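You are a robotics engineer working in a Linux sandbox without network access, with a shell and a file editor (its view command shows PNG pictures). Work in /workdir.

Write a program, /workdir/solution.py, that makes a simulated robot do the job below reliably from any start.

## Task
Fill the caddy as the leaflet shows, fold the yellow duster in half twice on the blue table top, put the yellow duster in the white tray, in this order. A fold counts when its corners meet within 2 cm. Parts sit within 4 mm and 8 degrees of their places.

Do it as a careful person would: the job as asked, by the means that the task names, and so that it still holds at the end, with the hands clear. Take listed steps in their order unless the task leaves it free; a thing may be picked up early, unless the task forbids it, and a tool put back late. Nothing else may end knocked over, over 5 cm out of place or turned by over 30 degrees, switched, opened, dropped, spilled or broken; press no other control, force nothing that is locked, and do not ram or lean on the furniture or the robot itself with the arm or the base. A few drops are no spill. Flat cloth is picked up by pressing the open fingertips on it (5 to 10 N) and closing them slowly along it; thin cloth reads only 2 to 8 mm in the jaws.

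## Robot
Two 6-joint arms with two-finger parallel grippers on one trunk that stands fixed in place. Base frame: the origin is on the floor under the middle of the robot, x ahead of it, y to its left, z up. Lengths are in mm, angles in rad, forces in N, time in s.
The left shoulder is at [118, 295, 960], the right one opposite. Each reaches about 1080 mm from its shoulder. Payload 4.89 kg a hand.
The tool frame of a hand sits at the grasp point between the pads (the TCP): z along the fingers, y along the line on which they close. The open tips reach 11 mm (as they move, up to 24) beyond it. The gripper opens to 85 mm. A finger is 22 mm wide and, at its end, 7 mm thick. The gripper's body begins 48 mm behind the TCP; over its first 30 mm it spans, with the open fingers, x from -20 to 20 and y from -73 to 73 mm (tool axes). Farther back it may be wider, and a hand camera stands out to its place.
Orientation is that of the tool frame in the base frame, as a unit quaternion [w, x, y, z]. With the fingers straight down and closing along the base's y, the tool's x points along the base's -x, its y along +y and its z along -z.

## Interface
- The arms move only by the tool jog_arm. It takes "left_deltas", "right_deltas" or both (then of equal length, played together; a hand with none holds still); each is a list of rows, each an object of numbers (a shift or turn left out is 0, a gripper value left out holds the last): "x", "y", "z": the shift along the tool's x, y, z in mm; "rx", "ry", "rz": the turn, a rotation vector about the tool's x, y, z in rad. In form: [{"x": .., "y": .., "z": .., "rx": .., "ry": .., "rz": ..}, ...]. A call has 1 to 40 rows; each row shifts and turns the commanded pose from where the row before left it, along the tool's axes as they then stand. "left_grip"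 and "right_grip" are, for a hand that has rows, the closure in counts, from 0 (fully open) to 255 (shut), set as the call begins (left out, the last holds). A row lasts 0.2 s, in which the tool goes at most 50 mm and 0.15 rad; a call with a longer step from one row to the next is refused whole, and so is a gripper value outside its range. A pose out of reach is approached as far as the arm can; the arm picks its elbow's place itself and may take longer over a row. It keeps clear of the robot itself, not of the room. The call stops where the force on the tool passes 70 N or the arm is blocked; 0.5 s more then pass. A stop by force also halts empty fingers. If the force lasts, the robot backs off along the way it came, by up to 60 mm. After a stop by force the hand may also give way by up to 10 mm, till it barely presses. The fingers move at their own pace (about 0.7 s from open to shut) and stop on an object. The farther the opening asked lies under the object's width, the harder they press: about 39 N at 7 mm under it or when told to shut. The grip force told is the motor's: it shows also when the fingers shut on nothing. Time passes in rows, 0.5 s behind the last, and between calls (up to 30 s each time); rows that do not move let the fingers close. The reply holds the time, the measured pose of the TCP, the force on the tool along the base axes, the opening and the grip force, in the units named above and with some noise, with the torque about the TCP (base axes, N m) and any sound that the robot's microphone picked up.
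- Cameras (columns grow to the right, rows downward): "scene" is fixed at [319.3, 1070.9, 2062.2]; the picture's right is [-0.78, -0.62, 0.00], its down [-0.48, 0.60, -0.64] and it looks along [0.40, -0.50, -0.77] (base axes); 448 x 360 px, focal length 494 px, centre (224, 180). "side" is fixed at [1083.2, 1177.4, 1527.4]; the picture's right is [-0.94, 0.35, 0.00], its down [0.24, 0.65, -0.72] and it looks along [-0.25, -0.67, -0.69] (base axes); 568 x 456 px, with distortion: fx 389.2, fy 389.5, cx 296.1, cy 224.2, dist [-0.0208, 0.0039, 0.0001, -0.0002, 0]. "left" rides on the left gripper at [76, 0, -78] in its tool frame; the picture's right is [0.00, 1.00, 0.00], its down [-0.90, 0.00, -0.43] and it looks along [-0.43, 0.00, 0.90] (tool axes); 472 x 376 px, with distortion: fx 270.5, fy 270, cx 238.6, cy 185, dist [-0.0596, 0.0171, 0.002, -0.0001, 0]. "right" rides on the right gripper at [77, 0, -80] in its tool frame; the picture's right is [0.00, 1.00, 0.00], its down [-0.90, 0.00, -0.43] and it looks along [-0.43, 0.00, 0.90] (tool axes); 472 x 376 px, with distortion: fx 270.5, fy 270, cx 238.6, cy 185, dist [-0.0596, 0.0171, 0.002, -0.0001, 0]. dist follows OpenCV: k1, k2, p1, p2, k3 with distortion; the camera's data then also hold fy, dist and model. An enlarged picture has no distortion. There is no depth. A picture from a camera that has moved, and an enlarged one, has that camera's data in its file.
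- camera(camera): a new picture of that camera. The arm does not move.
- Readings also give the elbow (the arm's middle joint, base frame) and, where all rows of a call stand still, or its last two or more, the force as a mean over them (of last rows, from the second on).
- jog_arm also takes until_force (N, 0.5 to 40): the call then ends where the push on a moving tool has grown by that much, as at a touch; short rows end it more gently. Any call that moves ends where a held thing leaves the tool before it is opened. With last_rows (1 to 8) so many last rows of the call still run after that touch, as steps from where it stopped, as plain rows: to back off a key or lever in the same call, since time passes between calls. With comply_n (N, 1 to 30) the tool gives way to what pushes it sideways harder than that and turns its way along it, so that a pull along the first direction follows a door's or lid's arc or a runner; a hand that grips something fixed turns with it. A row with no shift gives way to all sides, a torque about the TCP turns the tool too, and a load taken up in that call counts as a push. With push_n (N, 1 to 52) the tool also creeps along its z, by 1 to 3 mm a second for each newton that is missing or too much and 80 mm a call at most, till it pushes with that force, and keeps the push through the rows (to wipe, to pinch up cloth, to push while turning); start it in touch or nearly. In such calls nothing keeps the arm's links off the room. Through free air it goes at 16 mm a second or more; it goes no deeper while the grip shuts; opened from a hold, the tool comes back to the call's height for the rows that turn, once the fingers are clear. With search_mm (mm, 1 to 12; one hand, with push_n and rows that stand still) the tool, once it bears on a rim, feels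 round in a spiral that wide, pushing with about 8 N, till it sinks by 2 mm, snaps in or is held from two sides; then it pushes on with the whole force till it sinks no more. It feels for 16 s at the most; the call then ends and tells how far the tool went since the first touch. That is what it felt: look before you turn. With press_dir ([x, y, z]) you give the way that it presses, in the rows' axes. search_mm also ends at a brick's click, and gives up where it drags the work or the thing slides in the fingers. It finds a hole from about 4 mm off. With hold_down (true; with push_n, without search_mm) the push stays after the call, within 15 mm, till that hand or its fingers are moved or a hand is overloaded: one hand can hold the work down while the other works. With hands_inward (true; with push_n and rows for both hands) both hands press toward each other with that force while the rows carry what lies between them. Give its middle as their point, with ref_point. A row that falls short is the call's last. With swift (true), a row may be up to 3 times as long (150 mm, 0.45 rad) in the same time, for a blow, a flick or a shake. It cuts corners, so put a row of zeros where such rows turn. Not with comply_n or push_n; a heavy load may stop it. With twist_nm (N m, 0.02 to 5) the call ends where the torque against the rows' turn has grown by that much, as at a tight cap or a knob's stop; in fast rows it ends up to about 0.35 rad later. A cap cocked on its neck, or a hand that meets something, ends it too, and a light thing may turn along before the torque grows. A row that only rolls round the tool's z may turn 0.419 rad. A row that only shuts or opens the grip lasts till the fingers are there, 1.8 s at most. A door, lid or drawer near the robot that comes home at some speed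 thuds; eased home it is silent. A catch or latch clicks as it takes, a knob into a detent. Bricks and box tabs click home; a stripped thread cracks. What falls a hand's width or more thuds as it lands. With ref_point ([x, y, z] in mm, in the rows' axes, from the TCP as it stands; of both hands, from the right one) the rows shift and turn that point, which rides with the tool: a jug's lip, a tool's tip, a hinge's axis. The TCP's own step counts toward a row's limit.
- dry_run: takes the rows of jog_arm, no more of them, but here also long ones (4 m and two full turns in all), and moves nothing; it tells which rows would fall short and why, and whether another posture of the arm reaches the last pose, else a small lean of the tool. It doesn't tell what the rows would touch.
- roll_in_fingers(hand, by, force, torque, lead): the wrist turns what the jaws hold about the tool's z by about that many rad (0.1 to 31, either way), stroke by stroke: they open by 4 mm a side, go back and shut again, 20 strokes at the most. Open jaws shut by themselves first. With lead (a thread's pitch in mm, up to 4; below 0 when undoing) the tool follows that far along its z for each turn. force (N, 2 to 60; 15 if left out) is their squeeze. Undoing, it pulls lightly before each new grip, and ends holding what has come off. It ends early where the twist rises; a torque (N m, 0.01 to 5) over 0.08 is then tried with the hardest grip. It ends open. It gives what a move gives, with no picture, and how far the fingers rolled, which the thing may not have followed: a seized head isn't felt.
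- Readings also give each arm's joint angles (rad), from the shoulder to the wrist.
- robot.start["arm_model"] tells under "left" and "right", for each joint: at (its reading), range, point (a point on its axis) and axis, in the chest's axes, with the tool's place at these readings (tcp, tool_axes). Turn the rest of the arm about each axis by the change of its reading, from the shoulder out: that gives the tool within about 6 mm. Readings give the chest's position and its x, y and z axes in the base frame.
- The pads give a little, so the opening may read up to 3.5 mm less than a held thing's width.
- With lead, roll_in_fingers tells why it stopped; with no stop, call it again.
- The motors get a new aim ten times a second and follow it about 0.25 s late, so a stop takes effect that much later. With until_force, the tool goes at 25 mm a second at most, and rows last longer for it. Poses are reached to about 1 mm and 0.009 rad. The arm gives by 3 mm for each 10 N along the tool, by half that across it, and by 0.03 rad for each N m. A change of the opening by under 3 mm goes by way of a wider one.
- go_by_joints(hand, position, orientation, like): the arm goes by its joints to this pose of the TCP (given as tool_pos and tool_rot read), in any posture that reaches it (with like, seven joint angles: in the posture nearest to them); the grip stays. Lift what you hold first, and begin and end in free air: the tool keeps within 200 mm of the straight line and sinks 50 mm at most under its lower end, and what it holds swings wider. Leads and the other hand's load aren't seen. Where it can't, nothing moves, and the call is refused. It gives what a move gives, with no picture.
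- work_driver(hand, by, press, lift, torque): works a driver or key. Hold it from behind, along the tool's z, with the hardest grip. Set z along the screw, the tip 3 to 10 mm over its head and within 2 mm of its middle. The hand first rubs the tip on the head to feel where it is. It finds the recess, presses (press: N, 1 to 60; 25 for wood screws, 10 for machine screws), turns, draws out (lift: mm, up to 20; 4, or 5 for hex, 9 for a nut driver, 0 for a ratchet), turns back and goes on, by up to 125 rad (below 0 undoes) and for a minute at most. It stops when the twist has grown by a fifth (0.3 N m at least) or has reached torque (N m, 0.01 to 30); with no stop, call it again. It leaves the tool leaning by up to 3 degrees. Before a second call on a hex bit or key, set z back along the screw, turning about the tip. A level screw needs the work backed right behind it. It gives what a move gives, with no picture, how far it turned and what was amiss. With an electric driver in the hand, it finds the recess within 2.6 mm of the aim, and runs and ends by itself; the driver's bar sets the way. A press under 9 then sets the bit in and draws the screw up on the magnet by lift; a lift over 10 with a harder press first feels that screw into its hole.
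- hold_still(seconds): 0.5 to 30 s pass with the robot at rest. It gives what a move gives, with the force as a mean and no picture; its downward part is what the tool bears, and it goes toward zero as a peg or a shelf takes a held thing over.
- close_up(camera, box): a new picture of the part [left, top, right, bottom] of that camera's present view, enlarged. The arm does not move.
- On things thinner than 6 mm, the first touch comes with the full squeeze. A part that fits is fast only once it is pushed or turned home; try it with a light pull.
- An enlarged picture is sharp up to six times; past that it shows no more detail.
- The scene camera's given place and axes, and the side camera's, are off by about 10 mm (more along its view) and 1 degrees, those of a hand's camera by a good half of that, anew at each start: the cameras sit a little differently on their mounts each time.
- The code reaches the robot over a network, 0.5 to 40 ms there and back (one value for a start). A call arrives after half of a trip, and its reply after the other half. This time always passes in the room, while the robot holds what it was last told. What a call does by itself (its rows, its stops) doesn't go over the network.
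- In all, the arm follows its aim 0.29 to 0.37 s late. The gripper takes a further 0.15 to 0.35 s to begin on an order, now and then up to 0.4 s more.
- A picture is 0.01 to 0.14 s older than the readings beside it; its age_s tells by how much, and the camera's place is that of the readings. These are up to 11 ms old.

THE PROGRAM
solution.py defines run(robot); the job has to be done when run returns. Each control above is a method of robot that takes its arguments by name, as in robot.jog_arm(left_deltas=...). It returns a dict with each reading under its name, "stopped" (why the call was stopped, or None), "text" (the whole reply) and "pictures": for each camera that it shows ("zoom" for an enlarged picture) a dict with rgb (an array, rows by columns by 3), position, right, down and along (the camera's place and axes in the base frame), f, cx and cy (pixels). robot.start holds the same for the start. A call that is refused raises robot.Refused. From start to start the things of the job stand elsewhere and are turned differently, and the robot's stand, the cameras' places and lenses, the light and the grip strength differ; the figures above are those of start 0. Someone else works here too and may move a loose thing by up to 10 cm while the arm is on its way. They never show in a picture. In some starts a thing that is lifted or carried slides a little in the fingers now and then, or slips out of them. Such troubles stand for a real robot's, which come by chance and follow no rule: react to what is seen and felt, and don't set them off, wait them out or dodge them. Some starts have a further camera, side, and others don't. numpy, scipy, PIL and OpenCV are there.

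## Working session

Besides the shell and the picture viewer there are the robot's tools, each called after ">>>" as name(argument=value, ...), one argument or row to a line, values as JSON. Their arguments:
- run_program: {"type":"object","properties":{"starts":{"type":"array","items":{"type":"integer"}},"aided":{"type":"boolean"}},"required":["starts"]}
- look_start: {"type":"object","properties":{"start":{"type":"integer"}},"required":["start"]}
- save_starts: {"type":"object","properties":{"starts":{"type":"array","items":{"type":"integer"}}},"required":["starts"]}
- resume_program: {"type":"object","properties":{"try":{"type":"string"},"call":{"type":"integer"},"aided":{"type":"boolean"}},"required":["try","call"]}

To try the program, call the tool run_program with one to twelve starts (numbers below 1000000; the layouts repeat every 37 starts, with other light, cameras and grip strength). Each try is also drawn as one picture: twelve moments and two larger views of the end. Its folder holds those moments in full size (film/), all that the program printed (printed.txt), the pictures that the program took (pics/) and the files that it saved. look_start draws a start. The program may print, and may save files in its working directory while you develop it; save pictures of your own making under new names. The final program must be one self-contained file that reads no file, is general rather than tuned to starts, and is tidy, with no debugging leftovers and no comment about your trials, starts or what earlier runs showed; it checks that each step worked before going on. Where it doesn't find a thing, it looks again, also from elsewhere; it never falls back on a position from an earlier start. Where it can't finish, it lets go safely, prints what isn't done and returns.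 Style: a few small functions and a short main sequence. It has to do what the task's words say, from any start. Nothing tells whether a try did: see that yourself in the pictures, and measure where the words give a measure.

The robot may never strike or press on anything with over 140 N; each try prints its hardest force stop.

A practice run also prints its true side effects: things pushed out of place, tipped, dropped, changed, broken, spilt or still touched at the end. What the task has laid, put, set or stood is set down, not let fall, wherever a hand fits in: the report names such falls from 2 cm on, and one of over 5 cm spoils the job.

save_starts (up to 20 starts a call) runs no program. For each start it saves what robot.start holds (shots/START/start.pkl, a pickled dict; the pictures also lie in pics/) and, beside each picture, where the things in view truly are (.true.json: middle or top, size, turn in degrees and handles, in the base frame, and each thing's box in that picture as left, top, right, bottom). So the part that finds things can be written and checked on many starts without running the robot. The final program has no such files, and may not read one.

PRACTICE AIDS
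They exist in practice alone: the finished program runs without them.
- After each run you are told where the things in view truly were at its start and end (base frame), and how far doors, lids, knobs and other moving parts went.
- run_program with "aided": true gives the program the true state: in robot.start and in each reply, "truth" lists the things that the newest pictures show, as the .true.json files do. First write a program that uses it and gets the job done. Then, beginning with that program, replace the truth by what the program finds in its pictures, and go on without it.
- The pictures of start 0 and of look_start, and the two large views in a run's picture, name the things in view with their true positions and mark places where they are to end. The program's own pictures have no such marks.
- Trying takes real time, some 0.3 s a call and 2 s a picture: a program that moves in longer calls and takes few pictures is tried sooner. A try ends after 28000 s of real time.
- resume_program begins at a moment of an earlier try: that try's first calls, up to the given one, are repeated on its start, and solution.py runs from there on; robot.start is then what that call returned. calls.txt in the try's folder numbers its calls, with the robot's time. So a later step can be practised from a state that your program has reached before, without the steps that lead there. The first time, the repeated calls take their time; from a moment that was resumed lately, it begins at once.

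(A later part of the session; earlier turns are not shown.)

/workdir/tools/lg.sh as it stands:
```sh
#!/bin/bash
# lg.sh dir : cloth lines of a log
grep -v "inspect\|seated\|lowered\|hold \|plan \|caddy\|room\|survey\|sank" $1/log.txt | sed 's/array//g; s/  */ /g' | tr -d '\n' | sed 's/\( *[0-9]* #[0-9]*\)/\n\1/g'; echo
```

>>> run_program(
  starts=[15,7,10,34,20,22,17,6,28,4,9,12],
  aided=true,
)

```text
start 15: the program ran to its end; ended at 520 s after 240 calls; force stops 0; side effects: none; picture: runs/036_start15/film.png
truly, at the start (base frame, mm): cleaner bottle middle [593.0, 442.0, 779.0], turned -50.0 degrees; oil bottle middle [611.0, 381.0, 779.0], turned -110.0 degrees; graphite tube middle [730.0, 525.0, 794.0], turned -90.0 degrees; wheel gauge middle [678.0, 523.0, 766.0], turned 179.0 degrees; grease pot middle [706.0, 424.0, 766.0], turned 86.0 degrees; abrasive block middle [617.0, 504.0, 765.0], turned -155.0 degrees; wheel brush middle [604.0, 748.0, 758.0], turned -70.0 degrees; yellow duster middle [723.0, 195.0, 758.0], its own corners [[765.0, 220.0, 741.0], [810.0, 153.0, 763.0], [641.0, 191.0, 741.0], [654.0, 284.0, 741.0]], 23% lying open; blue table top top [880.0, 250.0, 740.0], turned -90.0 degrees; white tray inside top [815.0, -98.0, 744.0], turned -80.0 degrees; white tray middle [815.0, -98.0, 751.0], turned -80.0 degrees; small parts board middle [765.0, 520.0, 744.0], turned -90.0 degrees
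truly, at the end (base frame, mm): cleaner bottle middle [593.0, 442.0, 779.0], turned -50.0 degrees; oil bottle middle [616.0, 695.0, 779.0], turned -110.0 degrees; graphite tube middle [730.0, 525.0, 794.0], turned -90.0 degrees; wheel gauge middle [678.0, 523.0, 766.0], turned 179.0 degrees; grease pot middle [669.0, 694.0, 757.0], turned 86.0 degrees; abrasive block middle [617.0, 504.0, 765.0], turned -155.0 degrees; wheel brush middle [604.0, 748.0, 758.0], turned -70.0 degrees; yellow duster middle [760.0, 201.0, 742.0], its own corners [[913.0, 354.0, 756.0], [936.0, 128.0, 745.0], [599.0, 139.0, 741.0], [597.0, 346.0, 760.0]], 79% lying open; blue table top top [880.0, 250.0, 740.0], turned -90.0 degrees; white tray inside top [815.0, -98.0, 744.0], turned -80.0 degrees; green t-shirt middle [1049.0, 220.0, 775.0], its own corners (two of the hem, then the upper outer ends) [[968.0, 225.0, 742.0], [1044.0, 243.0, 741.0], [1065.0, 122.0, 741.0], [988.0, 293.0, 743.0]], the middle of its top edge [1141.0, 167.0, 742.0], 18% lying open

start 7: the program ran to its end; ended at 527 s after 242 calls; force stops 0; side effects: none; picture: runs/036_start7/film.png
truly, at the start (base frame, mm): cleaner bottle middle [730.0, 492.0, 788.0], turned -90.0 degrees; oil bottle middle [720.0, 360.0, 788.0], turned -25.0 degrees; graphite tube middle [730.0, 425.0, 794.0], turned -90.0 degrees; wheel gauge middle [587.0, 400.0, 751.0], turned 139.0 degrees; grease pot middle [815.0, 203.0, 757.0], turned 7.0 degrees; abrasive block middle [730.0, 200.0, 756.0], turned -85.0 degrees; wheel brush middle [661.0, 404.0, 767.0], turned -16.0 degrees; yellow duster middle [723.0, 95.0, 758.0], its own corners [[765.0, 120.0, 741.0], [810.0, 53.0, 763.0], [641.0,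 91.0, 741.0], [654.0, 184.0, 741.0]], 23% lying open; blue table top top [880.0, 150.0, 740.0], turned -90.0 degrees; white tray inside top [770.0, -251.0, 744.0], turned -94.0 degrees; small parts board middle [765.0, 420.0, 744.0], turned -90.0 degrees; white tray middle [770.0, -251.0, 751.0], turned -94.0 degrees; track care caddy middle [848.0, 420.0, 760.0], turned -90.0 degrees
truly, at the end (base frame, mm): cleaner bottle middle [730.0, 492.0, 788.0], turned -90.0 degrees; oil bottle middle [720.0, 360.0, 788.0], turned -25.0 degrees; graphite tube middle [730.0, 425.0, 794.0], turned -90.0 degrees; wheel gauge middle [587.0, 400.0, 751.0], turned 139.0 degrees; grease pot middle [590.0, 584.0, 757.0], turned 7.0 degrees; abrasive block middle [643.0, 585.0, 756.0], turned -85.0 degrees; wheel brush middle [661.0, 404.0, 767.0], turned -16.0 degrees; yellow duster middle [698.0, 128.0, 743.0], its own corners [[884.0, 261.0, 754.0], [596.0, 166.0, 745.0], [579.0, 32.0, 746.0], [595.0, 268.0, 741.0]], 55% lying open; blue table top top [880.0, 150.0, 740.0], turned -90.0 degrees; white tray inside top [770.0, -251.0, 744.0], turned -94.0 degrees

start 10: the program ran to its end; ended at 489 s after 227 calls; force stops 0; side effects: none; picture: runs/036_start10/film.png
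truly, at the start (base frame, mm): cleaner bottle middle [730.0, 592.0, 788.0], turned -90.0 degrees; oil bottle middle [680.0, 435.0, 788.0], turned -23.0 degrees; graphite tube middle [730.0, 525.0, 794.0], turned -90.0 degrees; wheel gauge middle [650.0, 600.0, 766.0], turned -90.0 degrees; grease pot middle [743.0, 311.0, 757.0], turned -134.0 degrees; abrasive block middle [614.0, 362.0, 756.0], turned 76.0 degrees; wheel brush middle [617.0, 460.0, 767.0], turned 89.0 degrees; yellow duster middle [723.0, 195.0, 758.0], its own corners [[765.0, 220.0, 741.0], [810.0, 153.0, 763.0], [641.0, 191.0, 741.0], [654.0, 284.0, 741.0]], 23% lying open; blue table top top [880.0, 250.0, 740.0], turned -90.0 degrees; white tray inside top [829.0, -156.0, 744.0], turned -83.0 degrees
truly, at the end (base frame, mm): cleaner bottle middle [730.0, 592.0, 788.0], turned -90.0 degrees; oil bottle middle [718.0, 391.0, 753.0], turned 70.0 degrees; graphite tube middle [730.0, 525.0, 794.0], turned -90.0 degrees; wheel gauge middle [650.0, 600.0, 766.0], turned -90.0 degrees; grease pot middle [615.0, 693.0, 757.0], turned -134.0 degrees; abrasive block middle [670.0, 694.0, 756.0], turned 76.0 degrees; wheel brush middle [617.0, 460.0, 767.0], turned 89.0 degrees; yellow duster middle [831.0, -162.0, 749.0], its own corners [[791.0, -262.0, 745.0], [780.0, -258.0, 754.0], [771.0, -258.0, 753.0], [756.0, -246.0, 745.0]], 26% lying open; blue table top top [880.0, 250.0, 740.0], turned -90.0 degrees; white tray inside top [829.0, -156.0, 744.0], turned -83.0 degrees; white tray middle [829.0, -156.0, 751.0], turned -83.0 degrees

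start 34: the program ran to its end; ended at 519 s after 244 calls; force stops 0; side effects: none; picture: runs/036_start34/film.png
truly, at the start (base frame, mm): cleaner bottle middle [730.0, 492.0, 788.0], turned -90.0 degrees; oil bottle middle [802.0, 193.0, 779.0], turned -23.0 degrees; graphite tube middle [730.0, 425.0, 794.0], turned -90.0 degrees; wheel gauge middle [738.0, 249.0, 757.0], turned -38.0 degrees; grease pot middle [746.0, 364.0, 766.0], turned 69.0 degrees; abrasive block middle [645.0, 411.0, 765.0], turned -15.0 degrees; wheel brush middle [676.0, 233.0, 758.0], turned 60.0 degrees; yellow duster middle [723.0, 95.0, 758.0], its own corners [[765.0, 120.0, 741.0], [810.0, 53.0, 763.0], [641.0, 91.0, 741.0], [654.0, 184.0, 741.0]], 23% lying open; blue table top top [880.0, 150.0, 740.0], turned -90.0 degrees; white tray inside top [803.0, -287.0, 744.0], turned -82.0 degrees; small parts board middle [765.0, 420.0, 744.0], turned -90.0 degrees; track care caddy middle [848.0, 420.0, 760.0], turned -90.0 degrees
truly, at the end (base frame, mm): cleaner bottle middle [730.0, 492.0, 788.0], turned -90.0 degrees; oil bottle middle [614.0, 594.0, 779.0], turned -23.0 degrees; graphite tube middle [730.0, 425.0, 794.0], turned -90.0 degrees; wheel gauge middle [722.0, 593.0, 757.0], turned -38.0 degrees; grease pot middle [746.0, 364.0, 766.0], turned 69.0 degrees; abrasive block middle [645.0, 411.0, 765.0], turned -15.0 degrees; wheel brush middle [670.0, 592.0, 758.0], turned 60.0 degrees; yellow duster middle [754.0, 96.0, 742.0], its own corners [[586.0, 261.0, 741.0], [598.0, -23.0, 763.0], [912.0, -1.0, 746.0], [922.0, 245.0, 741.0]], 86% lying open; blue table top top [880.0, 150.0, 740.0], turned -90.0 degrees; white tray inside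 top [803.0, -287.0, 744.0], turned -82.0 degrees

start 20: the program ran to its end; ended at 630 s after 299 calls; force stops 0; side effects: none; picture: runs/036_start20/film.png
truly, at the start (base frame, mm): cleaner bottle middle [780.0, 592.0, 788.0], turned -90.0 degrees; oil bottle middle [666.0, 479.0, 788.0], turned 108.0 degrees; graphite tube middle [780.0, 525.0, 794.0], turned -90.0 degrees; wheel gauge middle [772.0, 483.0, 766.0], turned -57.0 degrees; grease pot middle [669.0, 350.0, 757.0], turned 162.0 degrees; abrasive block middle [748.0, 412.0, 765.0], turned -179.0 degrees; wheel brush middle [815.0, 450.0, 767.0], turned 92.0 degrees; yellow duster middle [773.0, 195.0, 758.0], its own corners [[815.0, 220.0, 741.0], [860.0, 153.0, 763.0], [691.0, 191.0, 741.0], [704.0, 284.0, 741.0]], 23% lying open; blue table top top [930.0, 250.0, 740.0], turned -90.0 degrees; white tray inside top [854.0, -81.0, 744.0], turned -119.0 degrees; white tray middle [854.0, -81.0, 751.0], turned -119.0 degrees; track rubber middle [390.0, 870.0, 760.0], turned 15.0 degrees; small parts board middle [815.0, 520.0, 744.0], turned -90.0 degrees
truly, at the end (base frame, mm): cleaner bottle middle [780.0, 592.0, 788.0], turned -90.0 degrees; oil bottle middle [707.0, 449.0, 762.0], turned 53.0 degrees; graphite tube middle [780.0, 525.0, 794.0], turned -90.0 degrees; wheel gauge middle [772.0, 483.0, 766.0], turned -57.0 degrees; grease pot middle [717.0, 691.0, 757.0], turned 161.0 degrees; abrasive block middle [652.0, 685.0, 756.0], turned -171.0 degrees; wheel brush middle [815.0, 450.0, 767.0], turned 92.0 degrees; yellow duster middle [798.0, 205.0, 743.0], its own corners [[632.0, 120.0, 752.0], [953.0, 116.0, 756.0], [952.0, 363.0, 755.0],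 [633.0, 354.0, 748.0]], 81% lying open; blue table top top [930.0, 250.0, 740.0], turned -90.0 degrees; white tray inside top [852.0, -84.0, 744.0], turned -117.0 degrees

start 22: the program ran to its end; ended at 547 s after 280 calls; force stops 0; side effects: none; picture: runs/036_start22/film.png
truly, at the start (base frame, mm): cleaner bottle middle [830.0, 542.0, 788.0], turned -90.0 degrees; oil bottle middle [724.0, 366.0, 788.0], turned -9.0 degrees; graphite tube middle [830.0, 475.0, 794.0], turned -90.0 degrees; wheel gauge middle [871.0, 392.0, 766.0], turned -2.0 degrees; grease pot middle [730.0, 429.0, 766.0], turned -8.0 degrees; abrasive block middle [959.0, 297.0, 756.0], turned -47.0 degrees; wheel brush middle [787.0, 475.0, 767.0], turned -90.0 degrees; yellow duster middle [823.0, 145.0, 758.0], its own corners [[865.0, 170.0, 741.0], [910.0, 103.0, 763.0], [741.0, 141.0, 741.0], [754.0, 234.0, 741.0]], 23% lying open; blue table top top [980.0, 200.0, 740.0], turned -90.0 degrees; white tray inside top [906.0, -172.0, 744.0], turned -87.0 degrees; small parts board middle [865.0, 470.0, 744.0], turned -90.0 degrees
truly, at the end (base frame, mm): cleaner bottle middle [830.0, 542.0, 788.0], turned -90.0 degrees; oil bottle middle [716.0, 638.0, 779.0], turned -9.0 degrees; graphite tube middle [830.0, 475.0, 794.0], turned -90.0 degrees; wheel gauge middle [860.0, 344.0, 756.0], turned 18.0 degrees; grease pot middle [730.0, 429.0, 766.0], turned -8.0 degrees; abrasive block middle [770.0, 638.0, 756.0], turned -47.0 degrees; wheel brush middle [787.0, 475.0, 767.0], turned -90.0 degrees; yellow duster middle [914.0, 131.0, 746.0], its own corners [[1055.0, 233.0, 741.0], [753.0, 174.0, 744.0], [830.0, -29.0, 741.0], [960.0, 62.0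, 743.0]], 55% lying open; blue table top top [980.0, 200.0, 740.0], turned -90.0 degrees; white tray inside top [906.0, -172.0, 744.0], turned -87.0 degrees

start 17: the program ran to its end; ended at 645 s after 334 calls; force stops 0; side effects: none; picture: runs/036_start17/film.png
truly, at the start (base frame, mm): cleaner bottle middle [726.0, -237.0, 788.0], turned -160.0 degrees; oil bottle middle [655.0, -151.0, 752.0], turned 45.0 degrees; graphite tube middle [817.0, -215.0, 794.0], turned -135.0 degrees; wheel gauge middle [822.0, -261.0, 766.0], turned 83.0 degrees; grease pot middle [761.0, -304.0, 766.0], turned 12.0 degrees; abrasive block middle [614.0, -270.0, 756.0], turned 98.0 degrees; wheel brush middle [725.0, -129.0, 764.0], turned 136.0 degrees; yellow duster middle [579.0, -444.0, 758.0], its own corners [[626.0, -456.0, 741.0], [610.0, -535.0, 763.0], [518.0, -388.0, 741.0], [592.0, -332.0, 741.0]], 23% lying open; blue table top top [729.0, -516.0, 740.0], turned -135.0 degrees; white tray inside top [361.0, -677.0, 744.0], turned -129.0 degrees; white tray middle [361.0, -677.0, 751.0], turned -129.0 degrees
truly, at the end (base frame, mm): cleaner bottle middle [726.0, -237.0, 788.0], turned -160.0 degrees; oil bottle middle [655.0, -151.0, 752.0], turned 45.0 degrees; graphite tube middle [817.0, -215.0, 794.0], turned -135.0 degrees; wheel gauge middle [822.0, -261.0, 766.0], turned 83.0 degrees; grease pot middle [672.0, -806.0, 757.0], turned 12.0 degrees; abrasive block middle [745.0, -346.0, 750.0], turned 117.0 degrees; wheel brush middle [725.0, -129.0, 764.0], turned 136.0 degrees; yellow duster middle [606.0, -458.0, 744.0], its own corners [[781.0, -402.0, 756.0], [618.0, -683.0, 749.0], [375.0, -462.0, 741.0], [615.0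, -240.0, 759.0]], 86% lying open; blue table top top [729.0, -516.0, 740.0], turned -135.0 degrees; white tray inside top [361.0, -677.0, 744.0], turned -129.0 degrees; green t-shirt middle [827.0, -656.0, 775.0], its own corners (two of the hem, then the upper outer ends) [[773.0, -596.0, 742.0], [840.0, -637.0, 741.0], [769.0, -738.0, 741.0], [836.0, -562.0, 743.0]], the middle of its top edge [855.0, -759.0, 742.0], 18% lying open

start 6: the program ran to its end; ended at 385 s after 200 calls; force stops 0; side effects: none; picture: runs/036_start6/film.png
truly, at the start (base frame, mm): cleaner bottle middle [900.0, -203.0, 788.0], turned -135.0 degrees; oil bottle middle [791.0, -444.0, 779.0], turned 134.0 degrees; graphite tube middle [852.0, -251.0, 794.0], turned -135.0 degrees; wheel gauge middle [679.0, -229.0, 751.0], turned -119.0 degrees; grease pot middle [821.0, -313.0, 766.0], turned 53.0 degrees; abrasive block middle [791.0, -185.0, 765.0], turned -135.0 degrees; wheel brush middle [755.0, -232.0, 767.0], turned 135.0 degrees; yellow duster middle [614.0, -480.0, 758.0], its own corners [[661.0, -491.0, 741.0], [646.0, -570.0, 763.0], [553.0, -424.0, 741.0], [628.0, -368.0, 741.0]], 23% lying open; blue table top top [764.0, -551.0, 740.0], turned -135.0 degrees; white tray inside top [416.0, -746.0, 744.0], turned -168.0 degrees; white tray middle [416.0, -746.0, 751.0], turned -168.0 degrees; model shunter middle [633.0, 654.0, 794.0], turned -45.0 degrees; open wagon middle [763.0, 524.0, 785.0], turned -45.0 degrees
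truly, at the end (base frame, mm): cleaner bottle middle [899.0, -203.0, 788.0], turned -135.0 degrees; oil bottle middle [709.0, -841.0, 779.0], turned 134.0 degrees; graphite tube middle [852.0, -251.0, 794.0], turned -135.0 degrees; wheel gauge middle [659.0, -883.0, 751.0], turned -119.0 degrees; grease pot middle [821.0, -313.0, 766.0], turned 53.0 degrees; abrasive block middle [791.0, -185.0, 765.0], turned -135.0 degrees; wheel brush middle [755.0, -232.0, 767.0], turned 135.0 degrees; yellow duster middle [653.0, -654.0, 754.0], its own corners [[628.0, -713.0, 760.0], [704.0, -615.0, 741.0], [662.0, -668.0, 799.0], [655.0, -487.0, 742.0]], 23% lying open; blue table top top [764.0, -551.0, 740.0], turned -135.0 degrees; white tray inside top [416.0, -746.0, 744.0], turned -168.0 degrees; green t-shirt middle [862.0, -692.0, 775.0], its own corners (two of the hem, then the upper outer ends) [[808.0, -632.0, 742.0], [875.0, -672.0, 741.0], [804.0, -773.0, 741.0], [871.0, -597.0, 743.0]], the middle of its top edge [890.0, -794.0, 742.0], 17% lying open; model shunter middle [633.0, 654.0, 794.0], turned -45.0 degrees

start 28: the program ran to its end; ended at 650 s after 327 calls; force stops 0; side effects: none; picture: runs/036_start28/film.png
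truly, at the start (base frame, mm): cleaner bottle middle [899.0, -133.0, 788.0], turned -135.0 degrees; oil bottle middle [721.0, -155.0, 788.0], turned -78.0 degrees; graphite tube middle [852.0, -180.0, 794.0], turned -135.0 degrees; wheel gauge middle [659.0, -189.0, 757.0], turned 5.0 degrees; grease pot middle [822.0, -239.0, 766.0], turned 89.0 degrees; abrasive block middle [791.0, -114.0, 765.0], turned -135.0 degrees; wheel brush middle [763.0, -298.0, 748.0], turned 154.0 degrees; yellow duster middle [614.0, -409.0, 758.0], its own corners [[661.0, -421.0, 741.0], [646.0, -499.0, 763.0], [553.0, -353.0, 741.0], [628.0, -297.0, 741.0]], 23% lying open; blue table top top [764.0, -481.0, 740.0], turned -135.0 degrees; white tray inside top [435.0, -663.0, 744.0], turned -148.0 degrees; white tray middle [435.0, -663.0, 751.0], turned -148.0 degrees
truly, at the end (base frame, mm): cleaner bottle middle [899.0, -133.0, 788.0], turned -135.0 degrees; oil bottle middle [721.0, -155.0, 788.0], turned -78.0 degrees; graphite tube middle [852.0, -180.0, 794.0], turned -135.0 degrees; wheel gauge middle [707.0, -771.0, 757.0], turned 5.0 degrees; grease pot middle [822.0, -239.0, 766.0], turned 89.0 degrees; abrasive block middle [791.0, -114.0, 765.0], turned -135.0 degrees; wheel brush middle [665.0, -815.0, 748.0], turned 154.0 degrees; yellow duster middle [635.0, -422.0, 742.0], its own corners [[857.0, -419.0, 755.0], [700.0, -578.0, 756.0], [463.0, -360.0, 741.0], [624.0, -204.0, 741.0]], 79% lying open; blue table top top [764.0, -481.0, 740.0], turned -135.0 degrees; white tray inside top [435.0, -663.0, 744.0], turned -148.0 degrees; green t-shirt middle [862.0, -621.0, 775.0], its own corners (two of the hem, then the upper outer ends) [[808.0, -561.0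, 742.0], [875.0, -602.0, 741.0], [804.0, -702.0, 741.0], [871.0, -527.0, 743.0]], the middle of its top edge [890.0, -723.0, 742.0], 18% lying open

start 4: the program ran to its end; ended at 514 s after 255 calls; force stops 0; side effects: none; picture: runs/036_start4/film.png
truly, at the start (base frame, mm): cleaner bottle middle [829.0, -203.0, 788.0], turned -135.0 degrees; oil bottle middle [666.0, -340.0, 779.0], turned -28.0 degrees; graphite tube middle [781.0, -251.0, 794.0], turned -135.0 degrees; wheel gauge middle [689.0, -267.0, 766.0], turned 101.0 degrees; grease pot middle [731.0, -324.0, 766.0], turned 30.0 degrees; abrasive block middle [690.0, -208.0, 765.0], turned -123.0 degrees; wheel brush middle [586.0, -367.0, 758.0], turned 179.0 degrees; yellow duster middle [544.0, -480.0, 758.0], its own corners [[591.0, -491.0, 741.0], [575.0, -570.0, 763.0], [487.0, -424.0, 741.0], [556.0, -366.0, 741.0]], 23% lying open; blue table top top [693.0, -551.0, 740.0], turned -135.0 degrees; white tray inside top [307.0, -776.0, 744.0], turned -153.0 degrees; white tray middle [307.0, -776.0, 751.0], turned -153.0 degrees; green t-shirt middle [791.0, -692.0, 775.0], its own corners (two of the hem, then the upper outer ends) [[738.0, -632.0, 742.0], [804.0, -672.0, 741.0], [734.0, -773.0, 741.0], [800.0, -597.0, 743.0]], the middle of its top edge [820.0, -794.0, 742.0], 18% lying open; track rubber middle [749.0, 269.0, 760.0], turned -30.0 degrees
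truly, at the end (base frame, mm): cleaner bottle middle [829.0, -203.0, 788.0], turned -135.0 degrees; oil bottle middle [637.0, -843.0, 779.0], turned -28.0 degrees; graphite tube middle [781.0, -251.0, 794.0], turned -135.0 degrees; wheel gauge middle [689.0, -267.0, 766.0], turned 101.0 degrees; grease pot middle [731.0, -324.0, 766.0], turned 30.0 degrees; abrasive block middle [690.0, -208.0, 765.0], turned -123.0 degrees; wheel brush middle [594.0, -884.0, 758.0], turned 179.0 degrees; yellow duster middle [274.0, -735.0, 758.0], its own corners [[361.0, -674.0, 748.0], [144.0, -645.0, 738.0], [160.0, -691.0, 744.0], [307.0, -666.0, 759.0]], 30% lying open; blue table top top [693.0, -551.0, 740.0], turned -135.0 degrees; white tray inside top [307.0, -776.0, 744.0], turned -153.0 degrees; white tray middle [307.0, -776.0, 751.0], turned -153.0 degrees

start 9: the program ran to its end; ended at 528 s after 264 calls; force stops 0; side effects: none; picture: runs/036_start9/film.png
truly, at the start (base frame, mm): cleaner bottle middle [829.0, -203.0, 788.0], turned -135.0 degrees; oil bottle middle [634.0, -322.0, 752.0], turned 128.0 degrees; graphite tube middle [781.0, -251.0, 794.0], turned -135.0 degrees; wheel gauge middle [782.0, -58.0, 757.0], turned -10.0 degrees; grease pot middle [541.0, -328.0, 757.0], turned -76.0 degrees; abrasive block middle [657.0, -374.0, 756.0], turned 62.0 degrees; wheel brush middle [717.0, -240.0, 767.0], turned 105.0 degrees; yellow duster middle [543.0, -480.0, 758.0], its own corners [[591.0, -491.0, 741.0], [575.0, -570.0, 763.0], [483.0, -424.0, 741.0], [557.0, -368.0, 741.0]], 23% lying open; blue table top top [693.0, -551.0, 740.0], turned -135.0 degrees; white tray inside top [364.0, -770.0, 744.0], turned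 -143.0 degrees; white tray middle [364.0, -770.0, 751.0], turned -143.0 degrees; green t-shirt middle [791.0, -692.0, 775.0], its own corners (two of the hem, then the upper outer ends) [[738.0, -632.0, 742.0], [804.0, -672.0, 741.0], [734.0, -773.0, 741.0], [800.0, -597.0, 743.0]], the middle of its top edge [820.0, -794.0, 742.0], 18% lying open
truly, at the end (base frame, mm): cleaner bottle middle [829.0, -203.0, 788.0], turned -135.0 degrees; oil bottle middle [722.0, -505.0, 753.0], turned -69.0 degrees; graphite tube middle [782.0, -251.0, 794.0], turned -135.0 degrees; wheel gauge middle [782.0, -58.0, 757.0], turned -10.0 degrees; grease pot middle [639.0, -838.0, 757.0], turned -81.0 degrees; abrasive block middle [593.0, -885.0, 756.0], turned 62.0 degrees; wheel brush middle [717.0, -240.0, 767.0], turned 105.0 degrees; yellow duster middle [360.0, -769.0, 749.0], its own corners [[374.0, -662.0, 756.0], [348.0, -660.0, 752.0], [355.0, -657.0, 749.0], [362.0, -656.0, 745.0]], 25% lying open; blue table top top [693.0, -551.0, 740.0], turned -135.0 degrees; white tray inside top [364.0, -770.0, 744.0], turned -143.0 degrees; white tray middle [364.0, -770.0, 751.0], turned -143.0 degrees

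start 12: the program ran to its end; ended at 634 s after 301 calls; force stops 0; side effects: none; picture: runs/036_start12/film.png
truly, at the start (base frame, mm): cleaner bottle middle [829.0, -203.0, 788.0], turned -135.0 degrees; oil bottle middle [613.0, -336.0, 779.0], turned -123.0 degrees; graphite tube middle [781.0, -251.0, 794.0], turned -135.0 degrees; wheel gauge middle [709.0, -254.0, 766.0], turned 164.0 degrees; grease pot middle [671.0, -184.0, 763.0], turned -140.0 degrees; abrasive block middle [685.0, -370.0, 750.0], turned 168.0 degrees; wheel brush middle [541.0, -330.0, 758.0], turned 31.0 degrees; yellow duster middle [543.0, -480.0, 758.0], its own corners [[591.0, -491.0, 741.0], [575.0, -570.0, 763.0], [483.0, -424.0, 741.0], [557.0, -368.0, 741.0]], 23% lying open; blue table top top [693.0, -551.0, 740.0], turned -135.0 degrees; white tray inside top [419.0, -744.0, 744.0], turned -127.0 degrees; white tray middle [419.0, -744.0, 751.0], turned -127.0 degrees; green t-shirt middle [791.0, -692.0, 775.0], its own corners (two of the hem, then the upper outer ends) [[738.0, -632.0, 742.0], [804.0, -672.0, 741.0], [734.0, -773.0, 741.0], [800.0, -597.0, 743.0]], the middle of its top edge [820.0, -794.0, 742.0], 18% lying open
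truly, at the end (base frame, mm): cleaner bottle middle [829.0, -203.0, 788.0], turned -135.0 degrees; oil bottle middle [638.0, -842.0, 779.0], turned -127.0 degrees; graphite tube middle [781.0, -251.0, 794.0], turned -135.0 degrees; wheel gauge middle [709.0, -254.0, 766.0], turned 164.0 degrees; grease pot middle [671.0, -184.0, 763.0], turned -140.0 degrees; abrasive block middle [553.0, -927.0, 750.0], turned 168.0 degrees; wheel brush middle [594.0, -883.0, 758.0], turned 31.0 degrees; yellow duster middle [594.0, -464.0, 743.0], its own corners [[364.0, -447.0, 741.0], [599.0, -675.0, 741.0], [821.0, -454.0, 743.0], [552.0, -265.0, 742.0]], 87% lying open; blue table top top [693.0, -551.0, 740.0], turned -135.0 degrees; white tray inside top [419.0, -744.0, 744.0], turned -127.0 degrees; green t-shirt middle [791.0, -692.0, 775.0], its own corners (two of the hem, then the upper outer ends) [[738.0, -632.0, 742.0], [804.0, -672.0, 741.0], [734.0, -773.0, 741.0], [800.0, -597.0, 743.0]], the middle of its top edge [819.0, -794.0, 742.0], 17% lying open
```

```bash
cd /workdir; cat > tools/rd.sh <<'E'
#!/bin/bash
# rd.sh batch starts... : short cloth logs
b=$1; shift
for s in "$@"; do echo "== $s"; bash tools/lg.sh runs/${b}_start$s | grep -v "moved\|end, cpu\|^$\| span\| lev" | sed 's/lay_as_//; s/^ *[0-9]* #/#/; s/lean.*//; s/ way / /' | awk '/ w [0-9]/{sub(/^#[0-9]* /,""); printf " %s",$0; next} {printf "\n%s",$0} END{print ""}' | sed '/^$/d' | cut -c1-135; done
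E
bash tools/rd.sh 036 15 7 10 34 20 22
```

```text
== 15
#45 variant 1 ['tilt'] 45
#52 SEE 0.24 [167. 215.] rag 51 [-110,-35,1 -65,-102,23 -234,-64,1 -221,29,1]
#53 triangle lr [-213,16 -70,-90] [24,107 -262,-179]  w 2.3/34 2.1/35
#75 SEE 0.49 [238. 433.] rag 153 TRI [-275,112,2 -247,-200,25 -254,121,4 46,103,1]
#76 sheet lr [-271,83 -248,-188] [60,94 60,-166]  w 2.0/34 2.4/34
#100 SEE 0.77 [274. 335.] rag 31 [47,91,25 61,-131,1 -271,-79,1 -229,125,21] [278 224 336 209]
#101 sheet lr [-240,93 -263,-91] [60,83 60,-155]  w 2.3/34 2.8/5
#123 SEE 0.82 [276. 336.] rag 14 [-287,106,1 -288,-121,7 31,-103,12 40,85,1] [328 227 320 189]
#124 sheet lr [-273,63 -271,-124] [60,83 60,-155]  w 2.3/35 2.4/34
#146 SEE 0.85 [292. 339.] rag 10 [67,97,18 84,-165,3 -239,-131,1 -249,76,21] [317 263 325 208]
#147 sheet lr [-246,40 -233,-138] [60,83 60,-155]  w 2.0/34 3.4/35
#169 SEE 0.81 [277. 334.] rag 13 [-278,95,1 -264,-135,11 42,-111,16 51,84,1] [329 231 307 196]
#170 sheet lr [-263,54 -252,-134] [60,83 60,-155]  w 2.1/34 3.3/34
#192 SEE 0.79 [273. 341.] rag 20 [38,99,18 72,-124,10 -252,-137,1 -277,67,18] [317 226 324 206]
#193 sheet lr [-268,34 -245,-143] [60,83 60,-155]  w 2.2/35 2.0/35
#207 !! a move fell short
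#217 SEE 0.81 [275. 331.] rag 11 [-279,105,1 -277,-121,18 21,-110,15 50,80,2] [330 227 298 193]
#218 sheet lr [-266,60 -269,-126] [60,83 60,-155]  w 2.8/34 3.3/35
#240 SEE 0.81 [272. 341.] rag 10 [38,99,16 61,-127,5 -276,-116,1 -278,91,20] [316 227 337 208]
== 7
#45 variant 5 ['tilt'] 45
#52 SEE 0.24 [167. 216.] rag 53 [-98,-28,1 -55,-96,23 -222,-54,1 -207,39,1]
#53 triangle lr [-199,23 -58,-86] [24,107 -262,-179]  w 2.8/32 1.6/33
#75 SEE 0.48 [233. 432.] rag 156 TRI [-267,118,2 -257,-195,22 -249,110,5 42,108,11]
#76 sheet lr [-263,85 -251,-187] [60,94 60,-166]  w 1.8/32 2.3/32
#100 SEE 0.79 [268. 341.] rag 34 [75,99,16 69,-135,1 -259,-79,1 -245,122,3] [322 234 333 201]
#101 sheet lr [-244,83 -256,-92] [60,83 60,-155]  w 2.6/32 2.3/32
#123 SEE 0.98 [330. 333.] rag 10 F0 [-270,123,1 -292,-205,1 39,-228,1 45,91,15] [317 328 331 319]
#124 fold lr [-113,85 -121,-192] [-125,101 -125,-173]  w 3.5/33 4.1/8
#146 SEE 0.47 [157. 348.] rag 21 [-245,139,1 -262,-191,1 -240,-214,3 -257,116,1] GAPS 25 32
#147 triangle lr [-234,124 -228,-200] [24,107 -262,-179] 
#155 stop: stopped in row 3 (right hand): the held thing left the tool; the commanded pose is now the measured one
#155 !! a move stopped in row 3 (right hand): the held thing left the tool; the commanded pose is now the measured one
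#161 put_down l [-235,124] [38,121] 
#173 SEE 0.36 [161. 331.] rag 44 [34,147,6 -176,28,1 -134,-8,1 13,126,1] GAPS 30 55
#174 triangle lr [46,132 -134,-98] [24,107 -262,-179]  w 2.6/32 3.4/32
#196 SEE 0.56 [243. 370.] rag 85 [-6,94,21 -283,-38,4 -319,-82,-15 -239,83,1]
#197 sheet lr [-298,-18 -267,-193] [60,83 60,-155] 
#209 !! the fingers took [0.3, 0.0] mm of the duster
#219 SEE 0.52 [282. 304.] rag 135 [-28,98,21 -300,-41,2 -328,-92,-41 -260,79,2]
#220 triangle lr [-26,85 -289,-136] [24,107 -262,-179]  w 2.8/33 2.3/32
#242 SEE 0.55 [298. 326.] rag 163 TRI [25,109,14 -265,23,5 -286,-111,6 -263,125,1]
== 10
#45 variant 2 ['none'] 45
#52 SEE 0.24 [168. 217.] rag 50 [-111,-34,0 -66,-101,22 -235,-63,0 -222,30,0]
#53 triangle lr [-212,15 -69,-91] [24,103 -262,-183]  w 2.8/7 1.7/20
#75 SEE 0.52 [320. 325.] rag 216 TRI [-285,111,0 -249,-202,20 -250,107,8 43,111,0]
#76 sheet lr [-280,79 -246,-192] [60,90 60,-170]  w 2.3/19 2.5/20
#99 SEE 0.77 [314. 327.] rag 40 [28,99,16 58,-150,0 -251,-193,3 -243,121,17] [272 251 312 314]
#100 sheet lr [-243,82 -259,-148] [60,79 60,-159]  w 2.7/20 2.4/19
#122 SEE 1.01 [334. 368.] rag 34 [-271,145,0 -289,-188,4 44,-201,0 57,114,2] [329 334 333 315]
#123 sheet lr [-261,102 -273,-146] [60,79 60,-159]  w 2.4/19 3.0/20
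#145 SEE 1.00 [335. 335.] rag 7 F0 [47,100,0 61,-200,6 -269,-225,5 -281,105,12] [328 300 331 330]
#146 fold lr [31,-46 -254,-55] [-125,101 -125,-181]  w 2.7/6 3.1/8
#168 SEE 0.49 [168. 335.] rag 9 F1 [-262,117,3 -264,119,1 -250,-218,0 -242,-214,12] GAPS 3 14
#169 fold lr [-121,-42 -238,-48] [-125,17 -125,-97]  w 3.6/20 4.3/19
#190 SEE 0.25 [168. 169.] rag 4 F2 [-251,-131,6 -254,-129,6 -254,-131,4 -251,-129,2] SPREAD 5
#193 tray [-48,-409,22] corners in it [[-301, -166], [-304, -169], [-302, -169], [-303, -166]]
#194 put_in_tray l [-113,-42] [3,-403]  w 3.3/19
#217 SEE 0.27 [175. 177.] rag 15 [-85,-516,4 -96,-512,13 -105,-512,12 -120,-500,4] SPREAD 38
#217 !! the hands cannot get to the duster
#227 SEE 0.28 [177. 179.] rag 15 [-85,-516,4 -96,-512,13 -105,-512,12 -120,-500,4] SPREAD 38
== 34
#52 variant 4 ['none'] 23
#59 SEE 0.24 [167. 216.] rag 53 [-109,-33,1 -64,-100,23 -233,-62,1 -220,31,1]
#60 triangle lr [-213,15 -69,-90] [24,103 -262,-183] 
#72 !! the fingers took [0.0, 2.2] mm of the duster
#82 SEE 0.27 [173. 232.] rag 57 [-99,-36,1 -58,-93,26 -234,-55,1 -232,41,1]
#83 triangle lr [-223,27 -63,-85] [24,103 -262,-183]  w 2.4/25 2.5/25
#105 SEE 0.49 [236. 434.] rag 149 TRI [-281,97,1 -262,-212,21 -246,110,4 36,102,1]
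#106 sheet lr [-279,65 -258,-203] [60,90 60,-170]  w 2.4/10 2.8/25
#129 SEE 0.80 [286. 339.] rag 23 [29,94,15 57,-138,5 -276,-107,1 -240,120,18] [270 234 334 230]
#130 sheet lr [-246,112 -272,-130] [60,101 60,-181]  w 2.4/24 2.4/24
#152 SEE 0.91 [305. 337.] rag 10 [-274,98,1 -262,-180,8 35,-155,2 61,93,1] [335 278 298 249]
#153 sheet lr [-261,76 -249,-184] [60,101 60,-181]  w 2.4/24 2.2/24
#175 SEE 0.90 [302. 334.] rag 9 [30,106,15 54,-164,5 -280,-174,1 -283,93,17] [313 271 334 267]
#176 sheet lr [-277,78 -270,-178] [60,101 60,-181]  w 2.2/25 2.4/24
#198 SEE 0.91 [307. 337.] rag 13 [-286,112,1 -275,-169,24 39,-152,5 47,96,1] [333 282 315 248]
#199 sheet lr [-274,90 -270,-171] [60,101 60,-181]  w 2.3/25 2.3/25
#221 SEE 0.89 [299. 337.] rag 7 [30,109,14 55,-168,4 -279,-162,1 -276,101,19] [306 278 334 264]
#222 sheet lr [-272,86 -272,-166] [60,101 60,-181]  w 2.1/24 2.2/25
#244 SEE 0.89 [308. 334.] rag 22 [-288,108,1 -276,-176,23 38,-154,6 48,92,1] [336 285 315 246]
== 20
#45 variant 3 ['tilt'] 23
#52 SEE 0.24 [168. 216.] rag 52 [-109,-24,1 -64,-91,23 -233,-53,1 -220,40,1]
#53 triangle lr [-213,24 -68,-82] [24,123 -262,-163]  w 1.9/38 1.9/38
#75 SEE 0.51 [244. 430.] rag 153 TRI [-281,133,1 -240,-180,10 -259,128,5 46,125,16]
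#76 sheet lr [-280,99 -244,-170] [-20,110 -20,-150]  w 2.3/4 2.9/39
#94 slide l [-130,-20] [-50,-20] 
#110 SEE 0.90 [319. 334.] rag 17 [52,137,15 42,-168,31 -239,-196,2 -266,107,10] [319 306 284 304]
#111 sheet lr [-259,91 -235,-167] [-20,121 -20,-161]  w 2.1/38 1.8/39
#128 slide l [-130,-20] [-50,-20] 
#145 SEE 1.02 [334. 336.] rag 9 F0 [-293,142,1 -287,-180,1 34,-186,14 32,135,9] [325 322 321 321]
#146 fold lr [-127,122 -122,-163] [-125,121 -125,-161]  w 3.2/37 3.4/39
#171 SEE 0.46 [155. 338.] rag 9 [-264,146,6 -258,-176,1 -251,-192,1 -262,139,1] GAPS 8 17
#172 triangle lr [-125,136 -240,-179] [24,123 -262,-163]  w 3.0/38 2.1/39
#194 SEE 0.61 [283. 333.] rag 33 TRI [-110,157,6 -242,-125,1 -323,95,0 -26,185,39] [ 94 311 234 313]
#195 sheet lr [-227,110 -218,-136] [-20,110 -20,-150]  w 2.4/38 2.4/39
#213 slide l [-130,-20] [-50,-20] 
#230 SEE 0.56 [262. 293.] rag 16 [-205,-9,1 19,-96,8 -68,104,2 -137,174,21]
#231 sheet lr [-139,162 -208,-44] [-20,121 -20,-161]  w 1.7/39 2.7/38
#248 slide l [-130,-20] [-50,-20] 
#265 SEE 0.85 [283. 333.] rag 12 [20,-127,13 -287,-123,5 -294,111,1 38,110,6] [238 307 234 332]
#266 sheet lr [-281,91 -278,-137] [-20,121 -20,-161]  w 2.5/39 4.3/9
#283 slide l [-130,-20] [-50,-20] 
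#299 SEE 0.85 [282. 336.] rag 9 [-292,-124,12 29,-128,16 28,119,15 -291,110,8] [234 321 247 319]
== 22
#45 variant 0 ['none'] 23
#52 SEE 0.24 [169. 216.] rag 47 [-110,-27,2 -65,-94,24 -234,-56,2 -221,37,2]
#53 triangle lr [-214,24 -67,-83] [24,115 -262,-171]  w 2.3/21 2.4/20
#75 SEE 0.50 [317. 321.] rag 217 TRI [-278,127,2 -251,-185,24 -254,130,6 38,114,10]
#76 sheet lr [-275,99 -245,-175] [-20,102 -20,-158]  w 3.0/1 2.4/20
#94 slide l [-130,-28] [-50,-28] 
#114 SEE 0.88 [331. 335.] rag 23 [49,126,21 14,-183,20 -224,-223,4 -261,96,16] [311 311 242 321]
#115 sheet lr [-267,88 -223,-196] [-20,113 -20,-169]  w 2.0/21 2.4/20
#132 slide l [-130,-28] [-50,-28] 
#148 SEE 1.02 [335. 335.] rag 5 F0 [-299,125,2 -286,-204,2 47,-194,9 34,136,9] [333 329 333 330]
#149 fold lr [-132,109 -119,-176] [-125,113 -125,-169]  w 2.9/5 3.6/20
#171 SEE 0.49 [167. 337.] rag 8 [-261,130,3 -258,-197,2 -249,-207,5 -262,129,2] GAPS 1 13
#172 triangle lr [-108,122 -119,-189] [24,115 -262,-171]  w 2.4/20 3.6/21
#194 SEE 0.48 [165. 357.] rag 27 [-88,174,11 -322,-52,0 -332,-67,-5 -105,172,11] GAPS 17 18
#195 triangle lr [-80,179 -217,-138] [24,115 -262,-171] 
#207 !! the fingers took [0.1, 3.7] mm of the duster
#217 SEE 0.48 [166. 345.] rag 26 [-92,150,7 -322,-69,1 -332,-82,-4 -112,165,11] GAPS 17 25
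#218 triangle lr [-84,140 -216,-150] [24,115 -262,-171]  w 2.2/20 3.5/20
#240 SEE 0.57 [243. 383.] rag 108 TRI [-4,104,10 -298,-39,5 -339,-102,-37 -281,131,2]
#241 sheet lr [-11,95 -260,109] [-20,102 -20,-158]  w 2.3/21 5.8/2
#260 slide l [-130,-28] [-50,-28] 
#280 SEE 0.56 [249. 319.] rag 20 [80,36,2 -222,-23,5 -145,-226,2 -15,-135,4]
```

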